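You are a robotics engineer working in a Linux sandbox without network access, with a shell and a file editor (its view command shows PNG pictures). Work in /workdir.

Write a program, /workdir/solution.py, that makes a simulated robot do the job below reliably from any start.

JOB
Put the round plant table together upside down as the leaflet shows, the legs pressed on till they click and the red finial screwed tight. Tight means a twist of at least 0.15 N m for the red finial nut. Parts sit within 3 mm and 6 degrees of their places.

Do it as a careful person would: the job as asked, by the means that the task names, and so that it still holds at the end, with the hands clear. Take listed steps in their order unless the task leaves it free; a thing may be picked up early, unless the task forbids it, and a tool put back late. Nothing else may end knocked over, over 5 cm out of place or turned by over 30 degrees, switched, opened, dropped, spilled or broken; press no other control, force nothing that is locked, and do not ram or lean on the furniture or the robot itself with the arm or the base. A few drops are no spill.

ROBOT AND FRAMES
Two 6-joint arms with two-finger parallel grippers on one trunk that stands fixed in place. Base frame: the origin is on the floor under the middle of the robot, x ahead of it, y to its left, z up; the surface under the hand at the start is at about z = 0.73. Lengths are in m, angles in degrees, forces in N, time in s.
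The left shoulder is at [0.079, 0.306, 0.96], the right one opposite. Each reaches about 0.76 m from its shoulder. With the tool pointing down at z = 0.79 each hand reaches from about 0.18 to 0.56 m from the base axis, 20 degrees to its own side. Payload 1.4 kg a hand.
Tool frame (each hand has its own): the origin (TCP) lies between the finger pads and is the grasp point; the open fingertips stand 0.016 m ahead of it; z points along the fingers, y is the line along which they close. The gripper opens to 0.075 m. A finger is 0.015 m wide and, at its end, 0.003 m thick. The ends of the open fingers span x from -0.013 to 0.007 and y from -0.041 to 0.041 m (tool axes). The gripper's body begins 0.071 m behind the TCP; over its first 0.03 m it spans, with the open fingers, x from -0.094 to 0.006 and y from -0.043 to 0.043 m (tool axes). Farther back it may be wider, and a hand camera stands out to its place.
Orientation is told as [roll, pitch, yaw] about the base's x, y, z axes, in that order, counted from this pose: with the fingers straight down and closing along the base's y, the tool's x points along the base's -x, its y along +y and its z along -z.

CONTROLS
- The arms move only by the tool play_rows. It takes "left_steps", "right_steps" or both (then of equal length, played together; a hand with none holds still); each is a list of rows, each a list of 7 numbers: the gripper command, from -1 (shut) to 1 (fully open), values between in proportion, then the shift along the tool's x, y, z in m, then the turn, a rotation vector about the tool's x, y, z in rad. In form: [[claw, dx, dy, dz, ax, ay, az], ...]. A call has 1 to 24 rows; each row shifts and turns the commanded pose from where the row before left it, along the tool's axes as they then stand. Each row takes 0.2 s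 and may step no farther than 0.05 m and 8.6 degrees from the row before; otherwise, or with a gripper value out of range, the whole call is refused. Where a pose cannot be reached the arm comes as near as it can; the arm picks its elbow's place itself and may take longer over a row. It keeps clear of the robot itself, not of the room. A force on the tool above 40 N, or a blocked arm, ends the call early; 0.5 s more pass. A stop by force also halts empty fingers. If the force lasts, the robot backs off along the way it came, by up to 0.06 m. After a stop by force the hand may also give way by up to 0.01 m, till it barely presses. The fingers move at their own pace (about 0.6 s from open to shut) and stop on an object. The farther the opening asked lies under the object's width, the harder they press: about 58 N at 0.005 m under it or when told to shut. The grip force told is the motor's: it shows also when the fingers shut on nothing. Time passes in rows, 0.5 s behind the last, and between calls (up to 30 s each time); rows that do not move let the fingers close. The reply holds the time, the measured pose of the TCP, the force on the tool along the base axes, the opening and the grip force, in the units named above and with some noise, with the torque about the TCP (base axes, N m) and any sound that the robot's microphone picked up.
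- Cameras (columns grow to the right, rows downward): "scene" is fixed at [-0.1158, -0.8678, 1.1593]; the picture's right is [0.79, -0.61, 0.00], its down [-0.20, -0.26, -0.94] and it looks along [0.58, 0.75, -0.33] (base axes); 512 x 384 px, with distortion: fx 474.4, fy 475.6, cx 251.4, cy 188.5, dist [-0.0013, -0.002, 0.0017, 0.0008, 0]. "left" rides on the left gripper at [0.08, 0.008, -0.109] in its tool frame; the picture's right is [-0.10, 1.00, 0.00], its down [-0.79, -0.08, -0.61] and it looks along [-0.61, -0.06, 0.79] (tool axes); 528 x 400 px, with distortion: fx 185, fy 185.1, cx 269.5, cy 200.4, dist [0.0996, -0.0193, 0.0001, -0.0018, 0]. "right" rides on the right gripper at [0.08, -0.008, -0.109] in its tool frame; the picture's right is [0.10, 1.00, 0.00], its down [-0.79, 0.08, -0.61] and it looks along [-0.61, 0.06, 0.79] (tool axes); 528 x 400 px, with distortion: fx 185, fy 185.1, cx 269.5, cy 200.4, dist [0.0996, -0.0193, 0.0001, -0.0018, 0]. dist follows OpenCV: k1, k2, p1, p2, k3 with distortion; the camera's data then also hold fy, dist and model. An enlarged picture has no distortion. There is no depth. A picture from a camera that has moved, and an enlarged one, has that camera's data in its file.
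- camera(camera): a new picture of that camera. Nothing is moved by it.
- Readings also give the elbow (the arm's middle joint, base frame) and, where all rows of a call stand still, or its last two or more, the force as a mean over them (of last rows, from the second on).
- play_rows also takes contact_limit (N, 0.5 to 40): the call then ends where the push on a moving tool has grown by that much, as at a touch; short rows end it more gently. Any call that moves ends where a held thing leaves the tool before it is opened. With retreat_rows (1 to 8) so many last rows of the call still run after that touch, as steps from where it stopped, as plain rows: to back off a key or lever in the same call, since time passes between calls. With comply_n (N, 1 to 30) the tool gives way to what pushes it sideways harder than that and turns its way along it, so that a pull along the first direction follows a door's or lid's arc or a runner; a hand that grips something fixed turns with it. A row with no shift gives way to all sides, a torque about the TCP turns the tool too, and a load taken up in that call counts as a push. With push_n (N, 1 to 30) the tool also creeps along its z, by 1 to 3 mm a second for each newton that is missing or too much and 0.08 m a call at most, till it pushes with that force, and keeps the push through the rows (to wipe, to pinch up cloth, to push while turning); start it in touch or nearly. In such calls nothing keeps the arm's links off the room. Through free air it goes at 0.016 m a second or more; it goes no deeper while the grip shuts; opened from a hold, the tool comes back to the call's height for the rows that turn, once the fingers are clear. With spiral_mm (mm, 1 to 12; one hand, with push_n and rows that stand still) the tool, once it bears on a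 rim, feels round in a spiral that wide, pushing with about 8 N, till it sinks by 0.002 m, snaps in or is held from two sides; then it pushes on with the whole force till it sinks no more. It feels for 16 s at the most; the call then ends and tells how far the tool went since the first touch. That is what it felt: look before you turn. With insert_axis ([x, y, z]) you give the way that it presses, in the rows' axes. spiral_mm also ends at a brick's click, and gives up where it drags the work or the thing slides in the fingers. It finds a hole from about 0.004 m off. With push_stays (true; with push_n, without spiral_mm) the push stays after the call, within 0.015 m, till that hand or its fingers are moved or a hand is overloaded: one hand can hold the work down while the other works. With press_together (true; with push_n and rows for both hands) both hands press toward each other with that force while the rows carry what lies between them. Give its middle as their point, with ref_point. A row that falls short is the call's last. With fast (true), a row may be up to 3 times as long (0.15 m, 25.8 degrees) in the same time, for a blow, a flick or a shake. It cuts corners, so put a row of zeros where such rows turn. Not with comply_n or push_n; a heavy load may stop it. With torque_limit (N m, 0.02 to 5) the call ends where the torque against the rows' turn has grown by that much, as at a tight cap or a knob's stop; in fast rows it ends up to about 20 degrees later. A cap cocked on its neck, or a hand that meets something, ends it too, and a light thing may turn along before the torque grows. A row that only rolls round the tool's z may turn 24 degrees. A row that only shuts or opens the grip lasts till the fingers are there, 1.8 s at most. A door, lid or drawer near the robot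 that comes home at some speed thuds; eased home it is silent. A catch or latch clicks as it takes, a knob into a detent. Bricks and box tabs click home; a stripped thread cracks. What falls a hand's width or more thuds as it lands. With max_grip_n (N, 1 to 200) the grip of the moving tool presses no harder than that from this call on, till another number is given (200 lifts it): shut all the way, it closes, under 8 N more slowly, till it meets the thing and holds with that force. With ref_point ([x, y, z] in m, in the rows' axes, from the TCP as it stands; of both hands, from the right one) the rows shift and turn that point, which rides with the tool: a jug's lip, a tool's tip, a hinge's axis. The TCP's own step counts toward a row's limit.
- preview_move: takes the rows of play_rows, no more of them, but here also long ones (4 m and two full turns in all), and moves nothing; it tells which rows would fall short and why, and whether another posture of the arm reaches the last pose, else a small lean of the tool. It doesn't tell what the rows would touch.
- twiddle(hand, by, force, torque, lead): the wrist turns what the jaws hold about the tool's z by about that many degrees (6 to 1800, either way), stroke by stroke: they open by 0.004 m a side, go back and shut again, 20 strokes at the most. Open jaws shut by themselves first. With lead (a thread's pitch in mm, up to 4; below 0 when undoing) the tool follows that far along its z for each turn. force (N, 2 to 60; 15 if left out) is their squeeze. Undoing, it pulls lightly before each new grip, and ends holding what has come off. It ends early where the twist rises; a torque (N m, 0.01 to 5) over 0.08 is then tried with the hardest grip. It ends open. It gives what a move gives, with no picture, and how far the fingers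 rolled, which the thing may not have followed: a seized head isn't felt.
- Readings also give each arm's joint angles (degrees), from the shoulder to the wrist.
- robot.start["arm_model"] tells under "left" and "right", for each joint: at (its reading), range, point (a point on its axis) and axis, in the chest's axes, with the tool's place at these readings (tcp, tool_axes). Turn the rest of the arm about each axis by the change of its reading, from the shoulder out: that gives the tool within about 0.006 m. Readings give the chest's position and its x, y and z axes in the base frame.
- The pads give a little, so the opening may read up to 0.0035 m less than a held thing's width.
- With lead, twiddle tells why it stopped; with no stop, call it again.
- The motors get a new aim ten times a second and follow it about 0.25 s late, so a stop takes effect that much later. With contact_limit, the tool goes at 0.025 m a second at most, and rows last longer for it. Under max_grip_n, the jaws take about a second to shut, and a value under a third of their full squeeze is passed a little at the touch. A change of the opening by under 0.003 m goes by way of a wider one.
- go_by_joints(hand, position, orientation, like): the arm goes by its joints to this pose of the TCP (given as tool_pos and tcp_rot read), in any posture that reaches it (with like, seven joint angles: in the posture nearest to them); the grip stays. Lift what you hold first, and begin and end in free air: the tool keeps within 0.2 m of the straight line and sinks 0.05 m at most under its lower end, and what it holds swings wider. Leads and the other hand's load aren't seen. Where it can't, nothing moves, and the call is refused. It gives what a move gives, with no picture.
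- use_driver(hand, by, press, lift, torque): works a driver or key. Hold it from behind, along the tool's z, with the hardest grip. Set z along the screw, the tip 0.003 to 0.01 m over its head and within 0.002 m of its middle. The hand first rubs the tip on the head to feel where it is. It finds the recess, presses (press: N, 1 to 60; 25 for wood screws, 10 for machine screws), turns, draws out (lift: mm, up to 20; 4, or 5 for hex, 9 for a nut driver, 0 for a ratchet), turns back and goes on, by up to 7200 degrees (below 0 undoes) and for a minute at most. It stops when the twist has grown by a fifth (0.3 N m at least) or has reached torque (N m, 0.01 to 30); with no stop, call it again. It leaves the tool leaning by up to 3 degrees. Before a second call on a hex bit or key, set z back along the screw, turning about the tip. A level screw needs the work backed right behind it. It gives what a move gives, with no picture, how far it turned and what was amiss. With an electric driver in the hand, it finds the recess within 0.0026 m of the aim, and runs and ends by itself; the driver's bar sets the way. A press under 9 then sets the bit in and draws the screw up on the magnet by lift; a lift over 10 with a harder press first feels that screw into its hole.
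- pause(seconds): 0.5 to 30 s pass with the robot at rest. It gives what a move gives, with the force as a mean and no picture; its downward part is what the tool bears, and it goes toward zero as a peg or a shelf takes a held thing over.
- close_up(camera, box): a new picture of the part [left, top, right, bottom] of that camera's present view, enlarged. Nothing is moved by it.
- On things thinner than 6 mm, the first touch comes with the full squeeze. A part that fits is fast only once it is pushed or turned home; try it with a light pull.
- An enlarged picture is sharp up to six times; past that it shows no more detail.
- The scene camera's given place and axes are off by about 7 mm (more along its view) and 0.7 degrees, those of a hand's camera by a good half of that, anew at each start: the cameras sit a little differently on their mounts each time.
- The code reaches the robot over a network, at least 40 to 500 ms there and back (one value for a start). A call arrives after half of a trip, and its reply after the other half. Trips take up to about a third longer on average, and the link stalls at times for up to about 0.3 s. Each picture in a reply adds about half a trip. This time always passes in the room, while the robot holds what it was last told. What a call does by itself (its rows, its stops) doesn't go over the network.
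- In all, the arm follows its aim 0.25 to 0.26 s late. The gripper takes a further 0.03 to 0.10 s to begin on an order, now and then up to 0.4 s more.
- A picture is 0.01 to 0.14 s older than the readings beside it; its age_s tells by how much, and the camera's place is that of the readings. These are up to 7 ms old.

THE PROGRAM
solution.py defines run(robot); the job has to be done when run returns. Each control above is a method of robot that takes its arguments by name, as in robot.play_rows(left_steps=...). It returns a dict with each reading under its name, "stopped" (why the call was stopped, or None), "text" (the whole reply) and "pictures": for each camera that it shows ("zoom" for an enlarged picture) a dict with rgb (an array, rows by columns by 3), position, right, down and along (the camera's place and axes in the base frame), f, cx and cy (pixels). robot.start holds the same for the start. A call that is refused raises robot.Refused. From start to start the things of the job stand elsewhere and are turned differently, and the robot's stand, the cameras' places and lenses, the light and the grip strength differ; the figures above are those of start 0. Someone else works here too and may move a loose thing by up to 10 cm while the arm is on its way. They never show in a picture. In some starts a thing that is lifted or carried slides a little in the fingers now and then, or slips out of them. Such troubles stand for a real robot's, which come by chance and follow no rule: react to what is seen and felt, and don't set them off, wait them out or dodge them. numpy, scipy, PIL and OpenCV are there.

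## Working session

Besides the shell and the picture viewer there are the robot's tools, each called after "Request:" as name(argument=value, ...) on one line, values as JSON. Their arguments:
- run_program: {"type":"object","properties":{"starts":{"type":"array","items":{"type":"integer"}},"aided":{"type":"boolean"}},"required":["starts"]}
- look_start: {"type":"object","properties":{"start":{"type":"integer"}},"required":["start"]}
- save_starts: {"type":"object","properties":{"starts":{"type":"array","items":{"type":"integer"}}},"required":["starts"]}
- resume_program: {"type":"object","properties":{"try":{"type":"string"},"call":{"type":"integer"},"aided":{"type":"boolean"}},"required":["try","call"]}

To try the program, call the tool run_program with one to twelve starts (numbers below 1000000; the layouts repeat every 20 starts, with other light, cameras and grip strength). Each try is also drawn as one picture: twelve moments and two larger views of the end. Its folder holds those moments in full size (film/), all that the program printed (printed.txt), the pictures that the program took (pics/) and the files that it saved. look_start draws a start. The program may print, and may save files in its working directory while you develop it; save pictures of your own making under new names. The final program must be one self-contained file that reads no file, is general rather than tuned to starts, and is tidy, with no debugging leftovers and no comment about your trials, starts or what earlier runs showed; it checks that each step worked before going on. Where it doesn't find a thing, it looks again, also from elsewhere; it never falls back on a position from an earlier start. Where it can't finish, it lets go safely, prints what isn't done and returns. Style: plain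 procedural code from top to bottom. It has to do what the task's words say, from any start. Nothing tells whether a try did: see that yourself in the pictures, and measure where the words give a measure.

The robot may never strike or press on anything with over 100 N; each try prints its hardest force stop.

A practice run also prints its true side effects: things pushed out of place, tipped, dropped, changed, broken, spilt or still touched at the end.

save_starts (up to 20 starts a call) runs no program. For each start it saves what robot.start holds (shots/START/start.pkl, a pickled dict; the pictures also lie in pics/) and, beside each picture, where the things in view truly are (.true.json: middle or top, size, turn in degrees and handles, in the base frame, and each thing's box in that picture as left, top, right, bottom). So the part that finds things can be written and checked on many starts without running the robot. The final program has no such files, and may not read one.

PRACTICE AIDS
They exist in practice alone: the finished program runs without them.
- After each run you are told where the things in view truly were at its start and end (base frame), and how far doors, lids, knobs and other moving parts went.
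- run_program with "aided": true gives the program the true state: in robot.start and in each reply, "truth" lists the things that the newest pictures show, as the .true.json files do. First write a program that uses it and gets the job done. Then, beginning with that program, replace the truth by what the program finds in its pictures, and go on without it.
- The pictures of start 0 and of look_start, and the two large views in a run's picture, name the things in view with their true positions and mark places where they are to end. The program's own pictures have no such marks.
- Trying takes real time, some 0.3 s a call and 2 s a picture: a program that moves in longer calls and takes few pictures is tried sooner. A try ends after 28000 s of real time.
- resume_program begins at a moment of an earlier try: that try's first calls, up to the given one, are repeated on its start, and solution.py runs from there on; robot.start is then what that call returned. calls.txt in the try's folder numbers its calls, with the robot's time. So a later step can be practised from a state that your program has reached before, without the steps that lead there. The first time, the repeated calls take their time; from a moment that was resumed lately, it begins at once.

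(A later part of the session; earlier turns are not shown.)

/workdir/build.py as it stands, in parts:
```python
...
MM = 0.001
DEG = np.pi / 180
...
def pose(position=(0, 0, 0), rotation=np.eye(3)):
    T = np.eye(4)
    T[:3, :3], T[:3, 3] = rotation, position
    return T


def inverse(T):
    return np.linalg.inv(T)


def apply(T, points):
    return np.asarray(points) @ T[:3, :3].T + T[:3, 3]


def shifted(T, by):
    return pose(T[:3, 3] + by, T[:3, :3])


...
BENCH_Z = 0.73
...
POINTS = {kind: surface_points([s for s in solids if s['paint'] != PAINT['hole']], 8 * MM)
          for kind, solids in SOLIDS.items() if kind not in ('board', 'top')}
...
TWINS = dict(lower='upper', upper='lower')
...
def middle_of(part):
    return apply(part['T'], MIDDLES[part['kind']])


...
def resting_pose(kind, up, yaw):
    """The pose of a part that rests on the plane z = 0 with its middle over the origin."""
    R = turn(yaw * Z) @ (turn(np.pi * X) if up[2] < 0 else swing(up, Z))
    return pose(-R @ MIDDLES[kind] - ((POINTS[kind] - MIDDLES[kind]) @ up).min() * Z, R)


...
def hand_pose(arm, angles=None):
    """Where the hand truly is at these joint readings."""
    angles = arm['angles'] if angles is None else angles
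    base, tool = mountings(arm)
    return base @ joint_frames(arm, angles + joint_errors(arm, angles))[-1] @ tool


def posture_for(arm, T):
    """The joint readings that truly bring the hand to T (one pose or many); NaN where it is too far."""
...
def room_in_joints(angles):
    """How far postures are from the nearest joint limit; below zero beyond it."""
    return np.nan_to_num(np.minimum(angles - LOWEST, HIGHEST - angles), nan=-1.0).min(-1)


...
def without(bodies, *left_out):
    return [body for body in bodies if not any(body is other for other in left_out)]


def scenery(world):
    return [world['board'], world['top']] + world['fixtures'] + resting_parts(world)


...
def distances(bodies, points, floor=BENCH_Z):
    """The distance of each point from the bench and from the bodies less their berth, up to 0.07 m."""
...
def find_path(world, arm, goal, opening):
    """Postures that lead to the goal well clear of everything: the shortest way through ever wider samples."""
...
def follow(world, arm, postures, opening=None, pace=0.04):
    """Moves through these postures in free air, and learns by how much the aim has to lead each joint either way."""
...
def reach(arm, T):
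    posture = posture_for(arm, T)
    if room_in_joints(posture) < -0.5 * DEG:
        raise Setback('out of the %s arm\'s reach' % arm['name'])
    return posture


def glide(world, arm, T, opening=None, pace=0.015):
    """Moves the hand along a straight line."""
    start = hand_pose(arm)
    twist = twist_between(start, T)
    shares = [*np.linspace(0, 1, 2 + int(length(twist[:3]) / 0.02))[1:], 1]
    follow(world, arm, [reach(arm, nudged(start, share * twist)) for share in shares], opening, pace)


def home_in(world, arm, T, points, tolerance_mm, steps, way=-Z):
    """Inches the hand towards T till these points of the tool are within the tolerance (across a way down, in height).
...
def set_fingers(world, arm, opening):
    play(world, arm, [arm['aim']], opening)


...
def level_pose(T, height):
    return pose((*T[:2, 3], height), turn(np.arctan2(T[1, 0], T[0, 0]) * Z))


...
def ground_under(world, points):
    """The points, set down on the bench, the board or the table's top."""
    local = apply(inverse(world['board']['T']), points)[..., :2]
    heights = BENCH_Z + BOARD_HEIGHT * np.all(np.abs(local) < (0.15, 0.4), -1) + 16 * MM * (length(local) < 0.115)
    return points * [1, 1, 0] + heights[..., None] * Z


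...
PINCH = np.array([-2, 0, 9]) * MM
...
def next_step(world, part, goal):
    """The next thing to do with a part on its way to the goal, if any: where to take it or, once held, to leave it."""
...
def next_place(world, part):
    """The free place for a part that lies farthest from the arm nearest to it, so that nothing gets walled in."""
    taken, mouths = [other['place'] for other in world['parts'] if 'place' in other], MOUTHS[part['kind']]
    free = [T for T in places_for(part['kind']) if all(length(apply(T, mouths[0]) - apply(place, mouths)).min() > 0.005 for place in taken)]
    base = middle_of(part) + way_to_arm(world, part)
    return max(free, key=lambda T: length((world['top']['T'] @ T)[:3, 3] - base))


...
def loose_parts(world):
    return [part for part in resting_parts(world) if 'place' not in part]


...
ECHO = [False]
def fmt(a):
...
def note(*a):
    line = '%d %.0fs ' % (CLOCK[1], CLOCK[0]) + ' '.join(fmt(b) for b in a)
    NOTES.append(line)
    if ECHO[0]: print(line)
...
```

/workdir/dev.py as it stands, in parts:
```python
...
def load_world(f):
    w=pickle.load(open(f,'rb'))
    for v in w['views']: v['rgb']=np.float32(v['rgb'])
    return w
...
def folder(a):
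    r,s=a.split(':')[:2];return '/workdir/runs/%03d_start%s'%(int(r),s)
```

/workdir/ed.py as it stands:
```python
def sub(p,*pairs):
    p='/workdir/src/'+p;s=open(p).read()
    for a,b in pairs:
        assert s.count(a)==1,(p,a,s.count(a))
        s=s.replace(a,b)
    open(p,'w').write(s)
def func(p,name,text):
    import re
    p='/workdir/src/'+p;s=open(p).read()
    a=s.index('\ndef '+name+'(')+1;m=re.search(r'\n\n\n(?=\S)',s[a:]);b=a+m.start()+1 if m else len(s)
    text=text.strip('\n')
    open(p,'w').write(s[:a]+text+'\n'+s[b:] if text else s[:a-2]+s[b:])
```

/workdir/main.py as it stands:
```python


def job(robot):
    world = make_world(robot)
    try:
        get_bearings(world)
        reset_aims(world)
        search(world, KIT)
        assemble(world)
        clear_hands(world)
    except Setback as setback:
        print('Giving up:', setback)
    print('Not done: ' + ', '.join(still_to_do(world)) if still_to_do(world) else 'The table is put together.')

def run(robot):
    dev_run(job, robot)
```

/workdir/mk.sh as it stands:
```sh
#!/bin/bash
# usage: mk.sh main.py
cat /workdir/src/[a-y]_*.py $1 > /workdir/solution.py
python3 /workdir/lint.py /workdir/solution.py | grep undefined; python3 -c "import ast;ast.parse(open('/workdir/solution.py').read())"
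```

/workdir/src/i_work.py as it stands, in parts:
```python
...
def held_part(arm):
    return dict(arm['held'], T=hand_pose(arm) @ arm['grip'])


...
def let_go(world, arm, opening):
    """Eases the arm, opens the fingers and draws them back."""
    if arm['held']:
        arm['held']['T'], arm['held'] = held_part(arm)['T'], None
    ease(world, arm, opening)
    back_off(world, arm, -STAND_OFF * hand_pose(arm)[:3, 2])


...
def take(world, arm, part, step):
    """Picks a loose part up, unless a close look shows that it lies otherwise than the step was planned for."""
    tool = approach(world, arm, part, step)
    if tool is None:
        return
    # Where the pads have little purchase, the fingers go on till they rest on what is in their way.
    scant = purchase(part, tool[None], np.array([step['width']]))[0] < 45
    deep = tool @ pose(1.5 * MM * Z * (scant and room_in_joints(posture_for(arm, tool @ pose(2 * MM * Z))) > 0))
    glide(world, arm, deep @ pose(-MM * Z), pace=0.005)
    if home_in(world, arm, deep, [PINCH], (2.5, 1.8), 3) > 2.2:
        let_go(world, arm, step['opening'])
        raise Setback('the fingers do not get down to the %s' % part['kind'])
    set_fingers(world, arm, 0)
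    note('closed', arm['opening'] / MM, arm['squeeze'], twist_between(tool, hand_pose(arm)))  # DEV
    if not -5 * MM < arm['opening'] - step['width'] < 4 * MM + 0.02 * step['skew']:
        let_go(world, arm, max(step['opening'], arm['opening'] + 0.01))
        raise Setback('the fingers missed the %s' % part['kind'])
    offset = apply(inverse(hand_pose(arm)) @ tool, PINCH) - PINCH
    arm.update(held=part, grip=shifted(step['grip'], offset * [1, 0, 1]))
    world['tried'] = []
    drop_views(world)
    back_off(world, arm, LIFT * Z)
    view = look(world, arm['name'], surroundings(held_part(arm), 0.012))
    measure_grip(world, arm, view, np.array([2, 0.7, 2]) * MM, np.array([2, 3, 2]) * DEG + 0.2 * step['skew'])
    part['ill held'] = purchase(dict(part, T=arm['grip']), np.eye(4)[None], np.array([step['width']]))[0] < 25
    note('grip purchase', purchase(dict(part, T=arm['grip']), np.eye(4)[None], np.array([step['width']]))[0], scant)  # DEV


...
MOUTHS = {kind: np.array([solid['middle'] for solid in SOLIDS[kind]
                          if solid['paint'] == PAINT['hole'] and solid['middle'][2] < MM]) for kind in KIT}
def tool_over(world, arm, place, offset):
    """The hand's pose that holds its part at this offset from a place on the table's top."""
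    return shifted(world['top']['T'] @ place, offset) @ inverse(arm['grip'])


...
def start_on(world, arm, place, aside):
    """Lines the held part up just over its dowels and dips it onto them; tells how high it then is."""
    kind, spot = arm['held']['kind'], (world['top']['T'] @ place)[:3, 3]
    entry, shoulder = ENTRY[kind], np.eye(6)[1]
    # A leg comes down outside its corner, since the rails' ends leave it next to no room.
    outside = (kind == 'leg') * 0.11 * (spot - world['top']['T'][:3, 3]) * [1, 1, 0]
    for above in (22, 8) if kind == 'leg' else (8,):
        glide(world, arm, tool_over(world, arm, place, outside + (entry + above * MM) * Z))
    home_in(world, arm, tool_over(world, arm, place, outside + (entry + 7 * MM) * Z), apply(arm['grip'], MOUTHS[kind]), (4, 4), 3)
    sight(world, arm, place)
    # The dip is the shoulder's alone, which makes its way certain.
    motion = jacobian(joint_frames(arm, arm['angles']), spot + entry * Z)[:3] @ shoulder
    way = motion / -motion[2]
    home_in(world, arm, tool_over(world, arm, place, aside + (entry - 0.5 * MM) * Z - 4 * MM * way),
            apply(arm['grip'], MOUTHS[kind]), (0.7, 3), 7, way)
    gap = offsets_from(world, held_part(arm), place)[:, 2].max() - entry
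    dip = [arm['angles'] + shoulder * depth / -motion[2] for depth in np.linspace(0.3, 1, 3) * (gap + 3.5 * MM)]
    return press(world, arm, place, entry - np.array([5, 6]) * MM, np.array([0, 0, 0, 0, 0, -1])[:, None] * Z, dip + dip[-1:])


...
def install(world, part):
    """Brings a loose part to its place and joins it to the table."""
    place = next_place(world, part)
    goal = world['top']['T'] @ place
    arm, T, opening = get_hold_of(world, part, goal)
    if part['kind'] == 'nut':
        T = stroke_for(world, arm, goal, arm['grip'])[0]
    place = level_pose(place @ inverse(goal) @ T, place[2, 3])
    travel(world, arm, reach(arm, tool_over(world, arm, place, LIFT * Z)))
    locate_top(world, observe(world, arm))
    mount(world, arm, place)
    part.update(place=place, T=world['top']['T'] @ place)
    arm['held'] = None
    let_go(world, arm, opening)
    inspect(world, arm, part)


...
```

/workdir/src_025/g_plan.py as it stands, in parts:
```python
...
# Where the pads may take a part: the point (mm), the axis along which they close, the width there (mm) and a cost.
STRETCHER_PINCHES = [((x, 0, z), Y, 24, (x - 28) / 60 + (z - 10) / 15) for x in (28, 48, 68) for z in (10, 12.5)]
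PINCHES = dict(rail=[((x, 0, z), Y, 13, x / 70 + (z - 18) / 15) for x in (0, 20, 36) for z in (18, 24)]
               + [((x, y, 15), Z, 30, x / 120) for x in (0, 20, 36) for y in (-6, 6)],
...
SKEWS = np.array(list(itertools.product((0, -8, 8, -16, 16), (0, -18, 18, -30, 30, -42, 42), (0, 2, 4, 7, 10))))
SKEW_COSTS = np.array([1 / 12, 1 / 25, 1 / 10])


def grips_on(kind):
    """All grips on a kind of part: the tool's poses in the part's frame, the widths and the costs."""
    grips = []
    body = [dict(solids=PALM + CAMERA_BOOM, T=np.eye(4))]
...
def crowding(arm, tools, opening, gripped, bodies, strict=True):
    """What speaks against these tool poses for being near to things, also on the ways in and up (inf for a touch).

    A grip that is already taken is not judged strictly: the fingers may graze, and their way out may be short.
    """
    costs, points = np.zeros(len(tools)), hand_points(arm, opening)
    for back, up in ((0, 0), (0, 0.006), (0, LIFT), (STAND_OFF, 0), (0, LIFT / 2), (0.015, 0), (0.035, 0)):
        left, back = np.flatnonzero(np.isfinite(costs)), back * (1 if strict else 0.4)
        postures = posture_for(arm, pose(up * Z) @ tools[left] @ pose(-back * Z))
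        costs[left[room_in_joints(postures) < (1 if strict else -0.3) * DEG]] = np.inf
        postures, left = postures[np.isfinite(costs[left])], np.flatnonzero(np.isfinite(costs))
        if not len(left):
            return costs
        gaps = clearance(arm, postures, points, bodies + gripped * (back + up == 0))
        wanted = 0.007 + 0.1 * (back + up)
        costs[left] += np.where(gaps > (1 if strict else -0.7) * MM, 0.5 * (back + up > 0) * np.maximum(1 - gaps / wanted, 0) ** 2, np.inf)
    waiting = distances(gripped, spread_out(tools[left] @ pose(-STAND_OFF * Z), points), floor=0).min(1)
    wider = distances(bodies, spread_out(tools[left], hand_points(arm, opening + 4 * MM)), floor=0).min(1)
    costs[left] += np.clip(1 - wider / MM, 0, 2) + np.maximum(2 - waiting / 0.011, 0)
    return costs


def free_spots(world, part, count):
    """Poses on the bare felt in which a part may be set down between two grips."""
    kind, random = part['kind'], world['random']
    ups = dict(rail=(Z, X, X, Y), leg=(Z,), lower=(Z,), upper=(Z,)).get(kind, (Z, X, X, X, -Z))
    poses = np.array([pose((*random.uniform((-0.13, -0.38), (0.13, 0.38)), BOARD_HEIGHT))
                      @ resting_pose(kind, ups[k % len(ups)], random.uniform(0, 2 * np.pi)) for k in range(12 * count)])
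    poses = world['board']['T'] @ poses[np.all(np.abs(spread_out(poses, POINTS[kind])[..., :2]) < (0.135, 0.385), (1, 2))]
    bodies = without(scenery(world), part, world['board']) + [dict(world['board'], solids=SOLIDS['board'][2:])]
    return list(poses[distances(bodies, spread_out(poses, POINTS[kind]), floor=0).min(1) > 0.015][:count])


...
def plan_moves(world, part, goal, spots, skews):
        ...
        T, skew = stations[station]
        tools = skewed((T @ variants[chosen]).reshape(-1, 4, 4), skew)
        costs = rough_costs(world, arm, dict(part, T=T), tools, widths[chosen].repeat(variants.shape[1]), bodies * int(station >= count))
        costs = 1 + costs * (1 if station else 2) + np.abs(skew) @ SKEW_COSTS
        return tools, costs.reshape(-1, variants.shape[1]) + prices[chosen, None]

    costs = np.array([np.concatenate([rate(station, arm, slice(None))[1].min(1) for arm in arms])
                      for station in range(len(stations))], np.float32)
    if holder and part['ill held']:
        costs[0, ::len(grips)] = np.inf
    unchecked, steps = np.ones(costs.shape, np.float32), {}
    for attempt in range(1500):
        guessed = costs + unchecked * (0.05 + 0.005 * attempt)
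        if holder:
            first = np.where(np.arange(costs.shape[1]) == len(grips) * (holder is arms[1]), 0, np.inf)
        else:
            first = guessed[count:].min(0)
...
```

```bash
cd /workdir && export OMP_NUM_THREADS=1 && cat > /tmp/e.py <<'EOF'
from ed import *
sub('i_work.py',('''    outside = (kind == 'leg') * 0.11 * (spot - world['top']['T'][:3, 3]) * [1, 1, 0]
    for above in (22, 8) if kind == 'leg' else (8,):
''','''    for share in (0.11, 0.09, 0.07, 0.05, 0.03, 0.015):
        outside = (kind == 'leg') * share * (spot - world['top']['T'][:3, 3]) * [1, 1, 0]
        if room_in_joints(posture_for(arm, tool_over(world, arm, place, outside + (entry + 7 * MM) * Z))) > DEG:
            break
    for above in (22, 8) if kind == 'leg' else (8,):
'''))
EOF
cat > t51.py <<'EOF'
from dev import *
ECHO[0]=True
for run,c in (('026_start118',138),('026_start103',None),('026_start104',None)):
    n=[int(l.split()[0]) for l in open(f'runs/{run}/notes.txt') if 'SETBACK out of' in l][0]
    w=load_world(f'runs/{run}/world_{n}.pkl');arm=w['arms']['left'];part=arm['held']
    place=next_place(w,part);goal=w['top']['T']@place;st=next_step(w,part,goal)
    T=st['tool']@arm['grip'];place=level_pose(place@inverse(goal)@T,place[2,3])
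    for share in (0,.05,.08,.11):
        o=share*(goal[:3,3]-w['top']['T'][:3,3])*[1,1,0]
        print(share,[posture_for(arm,tool_over(w,arm,place,o+h*MM*Z))[2:5]/DEG for h in (0,23,38,40)])
EOF
python3 t51.py
```

```text
0 0s plan leg 1.3 1 [[left 35 1.3]]
0 [array([-43.83,  40.53,   2.1 ]), array([-50.05,  46.23,   2.08]), array([-55.62,  50.68,   2.06]), array([-56.51,  51.34,   2.06])]
0.05 [array([-47.16,  42.09,   2.09]), array([-54.18,  48.18,   2.06]), array([-61.05,  53.29,   2.05]), array([-62.26,  54.12,   2.04])]
0.08 [array([-49.34,  43.12,   2.08]), array([-57.06,  49.56,   2.06]), array([-65.5 ,  55.46,   2.04]), array([-67.23,  56.56,   2.04])]
0.11 [array([-51.7 ,  44.25,   2.07]), array([-60.44,  51.2 ,   2.05]), array([-73.92,  59.68,   2.03]), array([nan, nan, nan])]
0 0s plan leg 1.33 1 [[left 37 1.33]]
0 [array([-42.52,  40.42, -17.1 ]), array([-48.51,  46.01, -17.12]), array([-53.74,  50.3 , -17.13]), array([-54.56,  50.93, -17.13])]
0.05 [array([-45.68,  41.89, -17.1 ]), array([-52.34,  47.82, -17.12]), array([-58.54,  52.59, -17.13]), array([-59.58,  53.32, -17.13])]
0.08 [array([-47.74,  42.86, -17.1 ]), array([-54.95,  49.06, -17.12]), array([-62.14,  54.32, -17.14]), array([-63.43,  55.19, -17.14])]
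0.11 [array([-49.94,  43.91, -17.11]), array([-57.91,  50.47, -17.13]), array([-66.93,  56.67, -17.14]), array([-68.92,  57.9 , -17.14])]
0 0s plan leg 1.29 1 [[left 34 1.29]]
0 [array([-46.17,  42.9 ,   0.21]), array([-53.4 ,  49.08,   0.19]), array([-60.54,  54.32,   0.18]), array([-61.81,  55.18,   0.18])]
0.05 [array([-49.89,  44.65,   0.2 ]), array([-58.48,  51.52,   0.18]), array([-69.86,  58.92,   0.17]), array([-75.82,  62.19,   0.17])]
0.08 [array([-52.39,  45.85,   0.19]), array([-62.41,  53.44,   0.17]), array([nan, nan, nan]), array([nan, nan, nan])]
0.11 [array([-55.19,  47.2 ,   0.18]), array([-68.09,  56.25,   0.16]), array([nan, nan, nan]), array([nan, nan, nan])]
```

```bash
cd /workdir && export OMP_NUM_THREADS=1 && cat > /tmp/e.py <<'EOF'
from ed import *
func('i_work.py','back_off','''def reachable(arm, T, way):
    """A tool's pose, shifted by as much of this way as the arm can reach."""
    for share in (1, 0.85, 0.7, 0.55, 0.4, 0.2):
        if room_in_joints(posture_for(arm, shifted(T, share * way))) > 0:
            return shifted(T, share * way)
    return T


def back_off(world, arm, way):
    if room_in_joints(arm['angles']) > -3 * DEG:
        glide(world, arm, reachable(arm, hand_pose(arm), way))
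''')
EOF
grep -n "back_off" src/*.py
```

```text
src/i_work.py:51:def back_off(world, arm, way):
src/i_work.py:64:    back_off(world, arm, -STAND_OFF * hand_pose(arm)[:3, 2])
src/i_work.py:112:    back_off(world, arm, LIFT * Z)
src/i_work.py:195:    back_off(world, arm, LIFT * Z - 0.01 * unit(stroke))
src/i_work.py:304:    back_off(world, arm, LIFT * Z)
```

```bash
cd /workdir && export OMP_NUM_THREADS=1 && cat > /tmp/e.py <<'EOF'
from ed import *
func('i_work.py','back_off','''def reachable(arm, T, way):
    """A tool's pose, shifted by as much of this way as the arm can reach."""
    for share in (1, 0.85, 0.7, 0.55, 0.4, 0.2):
        if room_in_joints(posture_for(arm, shifted(T, share * way))) > 0:
            return shifted(T, share * way)
    return T


def back_off(world, arm, way):
    glide(world, arm, reachable(arm, hand_pose(arm), way))
''')
sub('i_work.py',('''        glide(world, arm, tool_over(world, arm, place, outside + (entry + above * MM) * Z))
    home_in(world, arm, tool_over(world, arm, place, outside + (entry + 7 * MM) * Z), apply(arm['grip'], MOUTHS[kind]), (4, 4), 3)
''','''        tool = reachable(arm, tool_over(world, arm, place, (entry + above * MM) * Z), outside)
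        glide(world, arm, tool)
    home_in(world, arm, shifted(tool, -MM * Z), apply(arm['grip'], MOUTHS[kind]), (4, 4), 3)
'''),('''    place = level_pose(place @ inverse(goal) @ T, place[2, 3])
''','''    place = level_pose(place @ inverse(goal) @ T, place[2, 3])
    world['tried'].append(T @ inverse(arm['grip']))
'''))
sub('g_plan.py',('''        costs[left[room_in_joints(postures) < (1 if strict else -0.3) * DEG]] = np.inf
''','''        costs[left] += np.interp(room_in_joints(postures) / DEG, (1 if strict else -0.3, 12), (6 * (back + up), 0), np.inf)
'''),("part['ill held']:","part.get('ill held'):"))
EOF
PYTHONPATH=/workdir python3 /tmp/e.py; python3 t51.py | grep -v "^0.0"; grep -n "'tried'" src/*.py
```

```text
0 [array([-43.83,  40.53,   2.1 ]), array([-50.05,  46.23,   2.08]), array([-55.62,  50.68,   2.06]), array([-56.51,  51.34,   2.06])]
0.11 [array([-51.7 ,  44.25,   2.07]), array([-60.44,  51.2 ,   2.05]), array([-73.92,  59.68,   2.03]), array([nan, nan, nan])]
0 [array([-35.44,  33.89,  -7.05]), array([-40.34,  38.97,  -7.07]), array([-44.3 ,  42.63,  -7.09]), array([-44.89,  43.15,  -7.09])]
0.11 [array([-41.4 ,  36.62,  -7.08]), array([-47.1 ,  42.07,  -7.1 ]), array([-51.98,  46.18,  -7.12]), array([-52.73,  46.78,  -7.12])]
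0 [array([-46.17,  42.9 ,   0.21]), array([-53.4 ,  49.08,   0.19]), array([-60.54,  54.32,   0.18]), array([-61.81,  55.18,   0.18])]
0.11 [array([-55.19,  47.2 ,   0.18]), array([-68.09,  56.25,   0.16]), array([nan, nan, nan]), array([nan, nan, nan])]
src/g_plan.py:137:    for failed in world['tried']:
src/i_work.py:75:    world['tried'].append(step['tool'])
src/i_work.py:86:        world['tried'].pop()
src/i_work.py:114:    world['tried'] = []
src/i_work.py:473:    world['tried'].append(T @ inverse(arm['grip']))
```

```bash
cd /workdir && export OMP_NUM_THREADS=1 && cat > /tmp/e.py <<'EOF'
from ed import *
sub('i_work.py',("""    arm['held'] = None
    let_go(world, arm, opening)
    inspect""","""    arm['held'], world['tried'] = None, []
    let_go(world, arm, opening)
    inspect"""))
EOF
PYTHONPATH=/workdir python3 /tmp/e.py; cat > t52.py <<'EOF'
# plans for dropped parts: t52.py RUN:START worldcall kind up count seed
from dev import *
ECHO[0]=True
f=folder(sys.argv[1]);kind=sys.argv[3];up=eval(sys.argv[4]);r=np.random.default_rng(int(sys.argv[6]))
for k in range(int(sys.argv[5])):
    w=load_world(f+'/world_%s.pkl'%sys.argv[2]);w['tried']=[]
    P=[p for p in loose_parts(w) if p['kind']==kind];p=min(P,key=lambda p:p['T'][2,2])
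    while k or p['T'][2,2]>0.9:
        T=w['board']['T']@pose((*r.uniform((-0.2,-0.33 if kind in TWINS else 0.1),(0.2,-0.1 if kind in TWINS else 0.36)),0))@resting_pose(kind,up,r.uniform(0,7))
        g=ground_under(w,apply(T,POINTS[kind]))[:,2];T[2,3]+=g.max()-BENCH_Z
        if np.ptp(g)<1e-4 and distances(without(scenery(w),p),apply(T,POINTS[kind])+MM*Z).min()>0: p['T']=T;break
    t=time.time();print(k,fmt(middle_of(p)),'axis %.0f'%(np.arctan2(*p['T'][[1,0],2 if kind=='leg' else 0])/DEG),end=' ')
    st=next_step(w,p,w['top']['T']@next_place(w,p));print('    ','ok' if st else 'FAIL','%.0fs'%(time.time()-t))
EOF
python3 t52.py 026:117 185 leg X 8 0
```

```text
0 (555.7 556.8 752.7) axis 32      FAIL 4s
1 (510.6 683.6 752.5) axis 26      FAIL 4s
2 (472.0 734.3 752.5) axis -177 0 0s plan leg 2.64 2 [[left 52 1.31] [left 37 1.33]]
     ok 0s
3 (404.7 664.1 752.5) axis -63 0 0s plan leg 2.7 3 [[left 45 1.23] [left 45 1.47]]
     ok 0s
4 (402.8 565.4 752.5) axis -156 0 0s plan leg 2.9 4 [[left 37 1.28] [left 52 1.63]]
     ok 0s
5 (457.8 754.7 752.5) axis 8      FAIL 3s
6 (433.7 670.9 752.5) axis -153 0 0s plan leg 2.64 2 [[left 52 1.31] [left 37 1.33]]
     ok 0s
7 (457.0 641.8 752.5) axis 123 0 0s plan leg 3.71 3 [[left 21 1.52] [left 75 2.19]]
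     ok 0s
```

```bash
cd /workdir && export OMP_NUM_THREADS=1 && cat > /tmp/e.py <<'EOF'
from ed import *
sub('g_plan.py',("""    ups = dict(rail=(Z, X, X, Y), leg=(Z,), lower=(Z,), upper=(Z,)).get(kind, (Z, X, X, X, -Z))
""","""    ups = (Z,) if kind in ('leg', *TWINS) and part['T'][2, 2] > 0.7 else RESTS[kind]
"""),("""STRETCHER_PINCHES = [((x, 0, z), Y, 24, (x - 28) / 60 + (z - 10) / 15) for x in (28, 48, 68) for z in (10, 12.5)]
""","""STRETCHER_PINCHES = [((x, 0, z), Y, 24, (x - 28) / 60 + (z - 10) / 15) for x in (28, 48, 68) for z in (10, 12.5)] + [
    ((x, y, 6), Z, 12, 0.5) for x in (35, 68) for y in (-3, 3)]
"""),("""SKEW_COSTS = np.array([1 / 12, 1 / 25, 1 / 10])
""","""SKEW_COSTS = np.array([1 / 12, 1 / 25, 1 / 10])

# Which of its axes may point up when a part is set down between two grips; one that is named again is tried more often.
RESTS = dict(rail=(Z, X, X, Y), leg=(Z, X, X, X), lower=(Z, X, X, X, Y, -Z), upper=(Z, X, X, X, Y, -Z),
             nut=(Z, X, X, X, -Z), foot=(Z, X, X, X, -Z))
"""))
EOF
PYTHONPATH=/workdir python3 /tmp/e.py; python3 t52.py 026:117 185 leg X 14 0 | paste - - | cut -c1-170 & python3 t52.py 026:104 $(ls runs/026_start104/ | grep world | sed 's/[^0-9]//g' | sort -n | sed -n 5p) leg X 14 1 > /tmp/o; wait; cat /tmp/o | paste - - | cut -c1-170
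```

```text
0 (555.7 556.8 752.7) axis 32 0 0s plan leg 5.41 12 [[left 38 1.18] [left 37 1.17] [left 29 1.27] [left 60 1.8]]	     ok 1s
1 (510.6 683.6 752.5) axis 26 0 0s plan leg 7.2 22 [[left 45 1.73] [left 45 1.76] [left 21 1.52] [left 75 2.19]]	     ok 2s
2 (472.0 734.3 752.5) axis -177 0 0s plan leg 2.64 2 [[left 52 1.31] [left 37 1.33]]	     ok 0s
3 (404.7 664.1 752.5) axis -63 0 0s plan leg 2.7 3 [[left 45 1.23] [left 45 1.47]]	     ok 0s
4 (402.8 565.4 752.5) axis -156 0 0s plan leg 2.9 4 [[left 37 1.28] [left 52 1.63]]	     ok 0s
5 (457.8 754.7 752.5) axis 8 0 0s plan leg 6.43 14 [[left 45 1.98] [left 45 1.37] [left 29 1.27] [left 60 1.8]]	     ok 1s
6 (433.7 670.9 752.5) axis -153 0 0s plan leg 2.64 2 [[left 52 1.31] [left 37 1.33]]	     ok 0s
7 (457.0 641.8 752.5) axis 123 0 0s plan leg 3.71 3 [[left 21 1.52] [left 75 2.19]]	     ok 0s
8 (435.8 700.8 752.5) axis 93 0 0s plan leg 5.41 12 [[left 30 1.23] [left 30 1.11] [left 29 1.27] [left 60 1.8]]	     ok 1s
9 (581.5 602.1 752.5) axis -99 0 0s plan leg 2.64 2 [[left 52 1.31] [left 37 1.33]]	     ok 0s
10 (391.8 629.3 752.5) axis -165 0 0s plan leg 3.64 7 [[left 52 1.81] [left 37 1.83]]	     ok 0s
11 (439.6 722.2 752.5) axis 59 0 0s plan leg 5.4 12 [[left 37 1.17] [left 37 1.17] [left 29 1.27] [left 60 1.8]]	     ok 2s
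12 (442.1 746.1 752.5) axis -175 0 0s plan leg 2.64 2 [[left 52 1.31] [left 37 1.33]]	     ok 0s
13 (437.8 747.1 752.5) axis 33 0 0s plan leg 5.43 12 [[left 37 1.19] [left 37 1.17] [left 29 1.27] [left 60 1.8]]	     ok 1s
0 (339.2 214.3 752.5) axis -59 0 0s plan leg 3.21 8 [[right 29 1.41] [right 60 1.8]]	     ok 0s
1 (411.0 142.0 752.5) axis 122 0 0s plan leg 4.58 5 [[left 45 1.23] [left 45 1.23] [right 7 1.1] [right 7 1.01]]	     ok 1s
2 (305.5 209.2 752.5) axis -95 0 0s plan leg 2.64 2 [[right 52 1.31] [right 37 1.33]]	     ok 0s
3 (486.1 42.4 752.5) axis -29 0 0s plan leg 6.85 70 [[right 14 1.73] [right 15 1.28] [right 21 1.65] [right 75 2.19]]	     ok 3s
4 (375.6 182.1 752.5) axis 3 0 0s plan leg 4.95 11 [[left 30 1.19] [left 30 1.11] [right 52 1.31] [right 37 1.33]]	     ok 1s
5 (442.0 227.4 752.5) axis 111 0 0s plan leg 2.79 2 [[left 37 1.17] [left 52 1.63]]	     ok 0s
6 (409.8 213.3 752.5) axis -62 0 0s plan leg 5.01 14 [[left 37 1.2] [left 37 1.17] [right 52 1.31] [right 37 1.33]]	     ok 1s
7 (282.2 111.5 752.5) axis -87 0 0s plan leg 2.7 3 [[right 45 1.23] [right 45 1.47]]	     ok 0s
8 (351.2 176.1 752.5) axis -27 0 0s plan leg 4.67 12 [[right 15 1.03] [right 0 1] [right 52 1.31] [right 37 1.33]]	     ok 1s
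9 (449.6 218.6 752.5) axis 73 0 0s plan leg 3.91 6 [[left 14 1.73] [left 75 2.19]]	     ok 0s
10 (352.4 207.1 752.5) axis -170 0 0s plan leg 4.64 16 [[left 0 1] [left 0 1] [right 52 1.31] [right 37 1.33]]	     ok 2s
11 (385.8 105.9 752.5) axis 11 0 0s plan leg 5.11 14 [[left 45 1.23] [left 45 1.23] [right 52 1.31] [right 37 1.33]]	     ok 1s
12 (225.3 55.0 743.5) axis -103 0 0s plan leg 4.77 11 [[right 14 1.13] [right 0 1] [right 52 1.31] [right 37 1.33]]	     ok 2s
13 (467.5 166.7 752.5) axis -166 0 0s plan leg 2.64 2 [[right 52 1.31] [right 37 1.33]]	     ok 0s
```

```bash
cd /workdir && export OMP_NUM_THREADS=1; grep "===== lower" runs/026_start1{09,10}/notes.txt | cut -c1-60; c=$(grep -m1 "===== lower" runs/026_start109/notes.txt | cut -d' ' -f1); d=$(grep -m1 "===== lower" runs/026_start110/notes.txt | cut -d' ' -f1); python3 t52.py 026:109 $c lower -Z 7 0 | tr -d '\n' | sed 's/s\([0-9]* (\)/s\n\1/g' | cut -c1-190 & python3 t52.py 026:110 $d lower Y 7 1 > /tmp/o; wait; echo; cat /tmp/o | tr -d '\n' | sed 's/s\([0-9]* (\)/s\n\1/g' | cut -c1-190
```

```text
runs/026_start109/notes.txt:228 313s ===== lower <218.6 150.
runs/026_start110/notes.txt:234 374s ===== lower <369.6 -351
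0 (450.5 113.0 748.0) axis 40 0 0s plan lower 5.8 11 [[left 37 0 0 2 1.38] [left 52 1.47] [left 37 1.33] [left 52 1.63]]     ok 4s
1 (597.1 181.5 739.0) axis -99 0 0s plan lower 6.8 37 [[left 44 0 18 7 2.66] [left 45 1.25] [left 45 1.42] [left 45 1.47]]     ok 4s
2 (479.7 114.0 748.0) axis 54 0 0s plan lower 6.14 31 [[left 37 0 0 4 1.72] [left 52 1.47] [left 37 1.33] [left 52 1.63]]     ok 4s
3 (436.3 93.5 748.0) axis -91 0 0s plan lower 6.18 27 [[left 30 0 0 4 1.51] [left 59 1.4] [left 37 1.65] [left 52 1.63]]     ok 5s
4 (403.5 146.8 748.0) axis -45 0 0s plan lower 6.42 28 [[left 45 0 0 7 2.03] [left 44 1.38] [left 52 1.68] [left 37 1.33]]     ok 4s
5 (533.4 134.6 748.0) axis 93 0 0s plan lower 6.18 28 [[left 30 0 0 4 1.51] [left 59 1.4] [left 37 1.65] [left 52 1.63]]     ok 4s
6 (420.0 126.8 748.0) axis 13 0 0s plan lower 6.78 35 [[left 30 0 0 10 2.11] [left 59 1.4] [left 37 1.65] [left 52 1.63]]     ok 4s

0 (441.6 -356.6 751.0) axis -23 0 0s plan lower 7.4 86 [[right 23 8 0 0 2.7] [right 67 1.99] [right 45 1.23] [right 45 1.47]]     ok 6s
1 (408.1 -299.0 751.0) axis -58 0 0s plan lower 6.14 4 [[right 30 1.61] [right 59 1.92] [right 59 1.4] [right 30 1.21]]     ok 5s
2 (602.8 -360.3 742.0) axis 103 0 0s plan lower 6.12 6 [[right 30 1.61] [right 59 1.9] [right 59 1.4] [right 30 1.21]]     ok 3s
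3 (279.5 -326.4 751.0) axis 93 0 0s plan lower 6.51 33 [[left 45 2.06] [left 44 1.78] [right 60 1.46] [right 29 1.21]]     ok 5s
4 (218.0 -373.8 742.0) axis -89 0 0s plan lower 6.1 5 [[right 37 1.67] [right 52 1.81] [right 59 1.4] [right 30 1.21]]     ok 4s
5 (222.8 -376.5 742.0) axis 77 0 0s plan lower 6.1 18 [[right 37 1.67] [right 52 1.81] [right 59 1.4] [right 30 1.21]]     ok 4s
6 (585.9 -233.0 742.0) axis -91 0 0s plan lower 6.86 13 [[right 30 2.32] [right 59 1.92] [right 59 1.4] [right 30 1.21]]     ok 4s
```

```bash
cd /workdir && awk '$1>=128 && $1<=146' runs/026_start97/notes.txt | grep -E "home|plan|closed|SETB" | cut -c1-130; awk '$1>=630 && $1<=642' runs/026_start112/notes.txt | grep -E "home|plan|closed|SETB|exam" | cut -c1-150; grep -h "do not get down" runs/02[0-6]*/printed.txt | sort | uniq -c
```

```text
128 178s   home 0 (-2.3 0.1 -4.2) 2.24 [[ 0.063  0.016  0.86  -0.424  0.105  0.442]]
129 179s   home 1 (-1.6 -0.5 -2.8) 1.71 [[ 0.064 -0.163  0.878 -0.38  -0.034 -0.395]]
130 180s   home 2 (1.7 1.6 -1.5) 1.11 [[ 0.064 -0.365  1.156 -1.572 -0.03   0.303]]
131 181s   home 3 (0.9 1.1 -2.3) 0.528 [[ 0.064 -0.389  1.328 -1.502 -0.036  0.085]]
132 183s   home 0 (3.1 -2.2 4.1) 2.74 [[-0.319 -0.05  -0.761  0.405 -0.071 -0.406]]
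133 184s   home 1 (1.9 0.1 2.7) 1.7 [[-0.081 -0.107 -0.33  -0.058 -0.027  0.081]]
134 185s   home 2 (1.6 0.9 2.5) 1.56 [[-0.08  -0.119 -0.232 -0.095  0.402 -0.726]]
135 186s   home 3 (-2.3 -1.0 -4.1) 2.47 [[-0.082 -0.18   1.191 -0.479  0.452 -0.831]]
138 189s SETBACK the fingers do not get down to the leg
138 189s plan leg 2.32 2 [[left 29 1.11] [left 30 1.21]]
142 196s   home 0 (0.3 -1.1 8.5) 3.06 [[-0.137 -0.494 -0.923  1.127  0.031  0.178]]
143 196s   home 1 (-0.1 0.6 5.0) 2.24 [[-0.102 -0.226 -0.62   0.614  0.557 -0.21 ]]
144 197s   home 2 (-0.1 0.0 4.5) 1.76 [[-0.102 -0.262 -0.467  0.564  0.436 -0.351]]
145 198s   home 3 (-0.8 -0.6 -2.0) 1.39 [[-0.1    0.599 -0.837  0.92   0.431 -0.524]]
146 200s   home 0 (0.5 -0.1 3.1) 1.73 [[-0.197  0.004 -0.646  0.545  0.554 -0.049]]
630 1169s SETBACK no grip leads the foot to its place
630 1169s plan foot 3.08 14 [[left 52 1.34] [left 52 1.73]]
633 1174s examine foot <485.8 247.5 744.7 yaw 0.1 tilt 0.9> -> foot <485.1 248.0 738.8 yaw -0.3 tilt 0.4> True 0.924 51.7 0.669 0 1 0 [1.2 0.604]
634 1178s   home 0 (-0.6 2.0 0.6) 0.79 [[ 0.276  0.108 -0.508  1.109  0.04   0.466]]
635 1180s   home 0 (1.3 2.6 4.0) 2.5 [[ 0.351 -0.465 -0.273  0.767 -0.074  0.434]]
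636 1182s   home 1 (1.9 -2.7 4.0) 2.6 [[-0.539 -0.471 -0.53   0.75   0.39  -0.144]]
637 1183s   home 2 (1.1 -4.9 4.0) 2.97 [[-0.842 -0.507 -0.513  0.882  0.478 -0.143]]
638 1184s   home 3 (1.7 -3.9 4.3) 2.94 [[-0.84  -0.529 -0.777  1.052  0.849 -0.986]]
641 1188s SETBACK the fingers do not get down to the foot
641 1188s plan foot 3.08 13 [[left 45 1.44] [left 45 1.64]]
     13 Setback: the fingers do not get down to the foot
      1 Setback: the fingers do not get down to the leg
      3 Setback: the fingers do not get down to the nut
      2 Setback: the fingers do not get down to the rail
```

```bash
cd /workdir && export OMP_NUM_THREADS=1 && for d in 013_start11 017_start24 022_start74 023_start86; do grep -B2 -A40 "slipped" runs/$d/notes.txt | grep -E "forget|examine|plan" | head -3 | cut -c1-130; echo; done
cat > /tmp/e.py <<'EOF'
from ed import *
sub('i_work.py',("""    if home_in(world, arm, deep, [PINCH], (2.5, 1.8), 3) > 2.2:
""","""    if home_in(world, arm, deep, [PINCH], (2.5, 1.8), 3) > 2.2 and hand_pose(arm)[2, 3] > deep[2, 3] - 2 * MM:
"""))
EOF
PYTHONPATH=/workdir python3 /tmp/e.py
cat > m_drop.py <<'EOF'


real_travel = travel
DROP = dict(rail=0.25, leg=0.3, lower=0.6, upper=0.6, nut=0.5, foot=0.25)
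def travel(world, arm, goal, opening=None):
    part = arm['held']
    if part and 'rolled' not in part and len(world.setdefault('drops', [])) < 9:
        part['rolled'] = True
        r = world.setdefault('dice', np.random.default_rng(int(abs(arm['angles'].sum()) * 1e6)))
        if r.random() < DROP[part['kind']] * 0.4 ** world['drops'].count(part['kind']):
            world['drops'].append(part['kind'])
            first = find_path(world, arm, goal, opening)[0]
            follow(world, arm, [arm['angles'] + r.uniform(0, 0.6) * (first - arm['angles'])])
            note('SABOTAGE', part['kind'], held_part(arm)['T']); print('(drop %s)' % part['kind'])
            set_fingers(world, arm, arm['opening'] + 0.008)
            set_fingers(world, arm, 0)
    return real_travel(world, arm, goal, opening)
EOF
cat main.py >> m_drop.py; ./mk.sh m_drop.py
```

```text
303 449s forget nut <583.8 -44.4 728.8 yaw 0.0 tilt 0.2>
304 449s plan nut 2.74 10 [[left 32 [0 0] 1.33] [left 30 [0 0] 1.41]]
308 459s examine nut <661.8 387.3 735.1 yaw 0.5 tilt 4.9> -> <669.9 407.5 730.3 yaw 32.7 tilt 24.7> False 0.21 11.3 -0.971 0 1 0 [

64 77s forget rail <479.1 -250.6 756.1 yaw 19.6 tilt 20.7>
67 77s plan rail 6.1 81 [[right 37 [0 0] 1.38] [right 52 [0 0] 2.07] [left 52 [0 0] 1.31] [left 37 [0 0] 1.33]]
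70 85s examine rail <515.8 -183.1 747.0 yaw 50.5 tilt 93.6> -> <516.6 -182.9 745.2 yaw 50.5 tilt 90.2> True 0.924 139 0.933 0 1 0 

257 416s forget rail <567.9 22.2 735.6 yaw 77.1 tilt 90.3> True
261 416s examine rail <578.9 17.0 735.8 yaw 95.3 tilt 90.1> -> rail <579.0 17.1 735.9 yaw 95.5 tilt 90.1> True 0.925 78.6 0.869 0 
261 416s plan rail 6.15 80 [[left 52 0 0 2 1.51] [left 37 1.17] [right 59 1.86] [right 30 1.61]]

347 443s forget lower <372.9 -354.5 746.9 yaw 90.4 tilt 0.7> True
353 449s examine lower <374.6 -349.7 746.7 yaw 89.0 tilt 0.2> -> lower <374.7 -349.9 746.6 yaw 89.0 tilt 0.4> True 0.897 161 0.909
353 449s plan lower 2 2 [[right 0 1] [right 0 1]]
```

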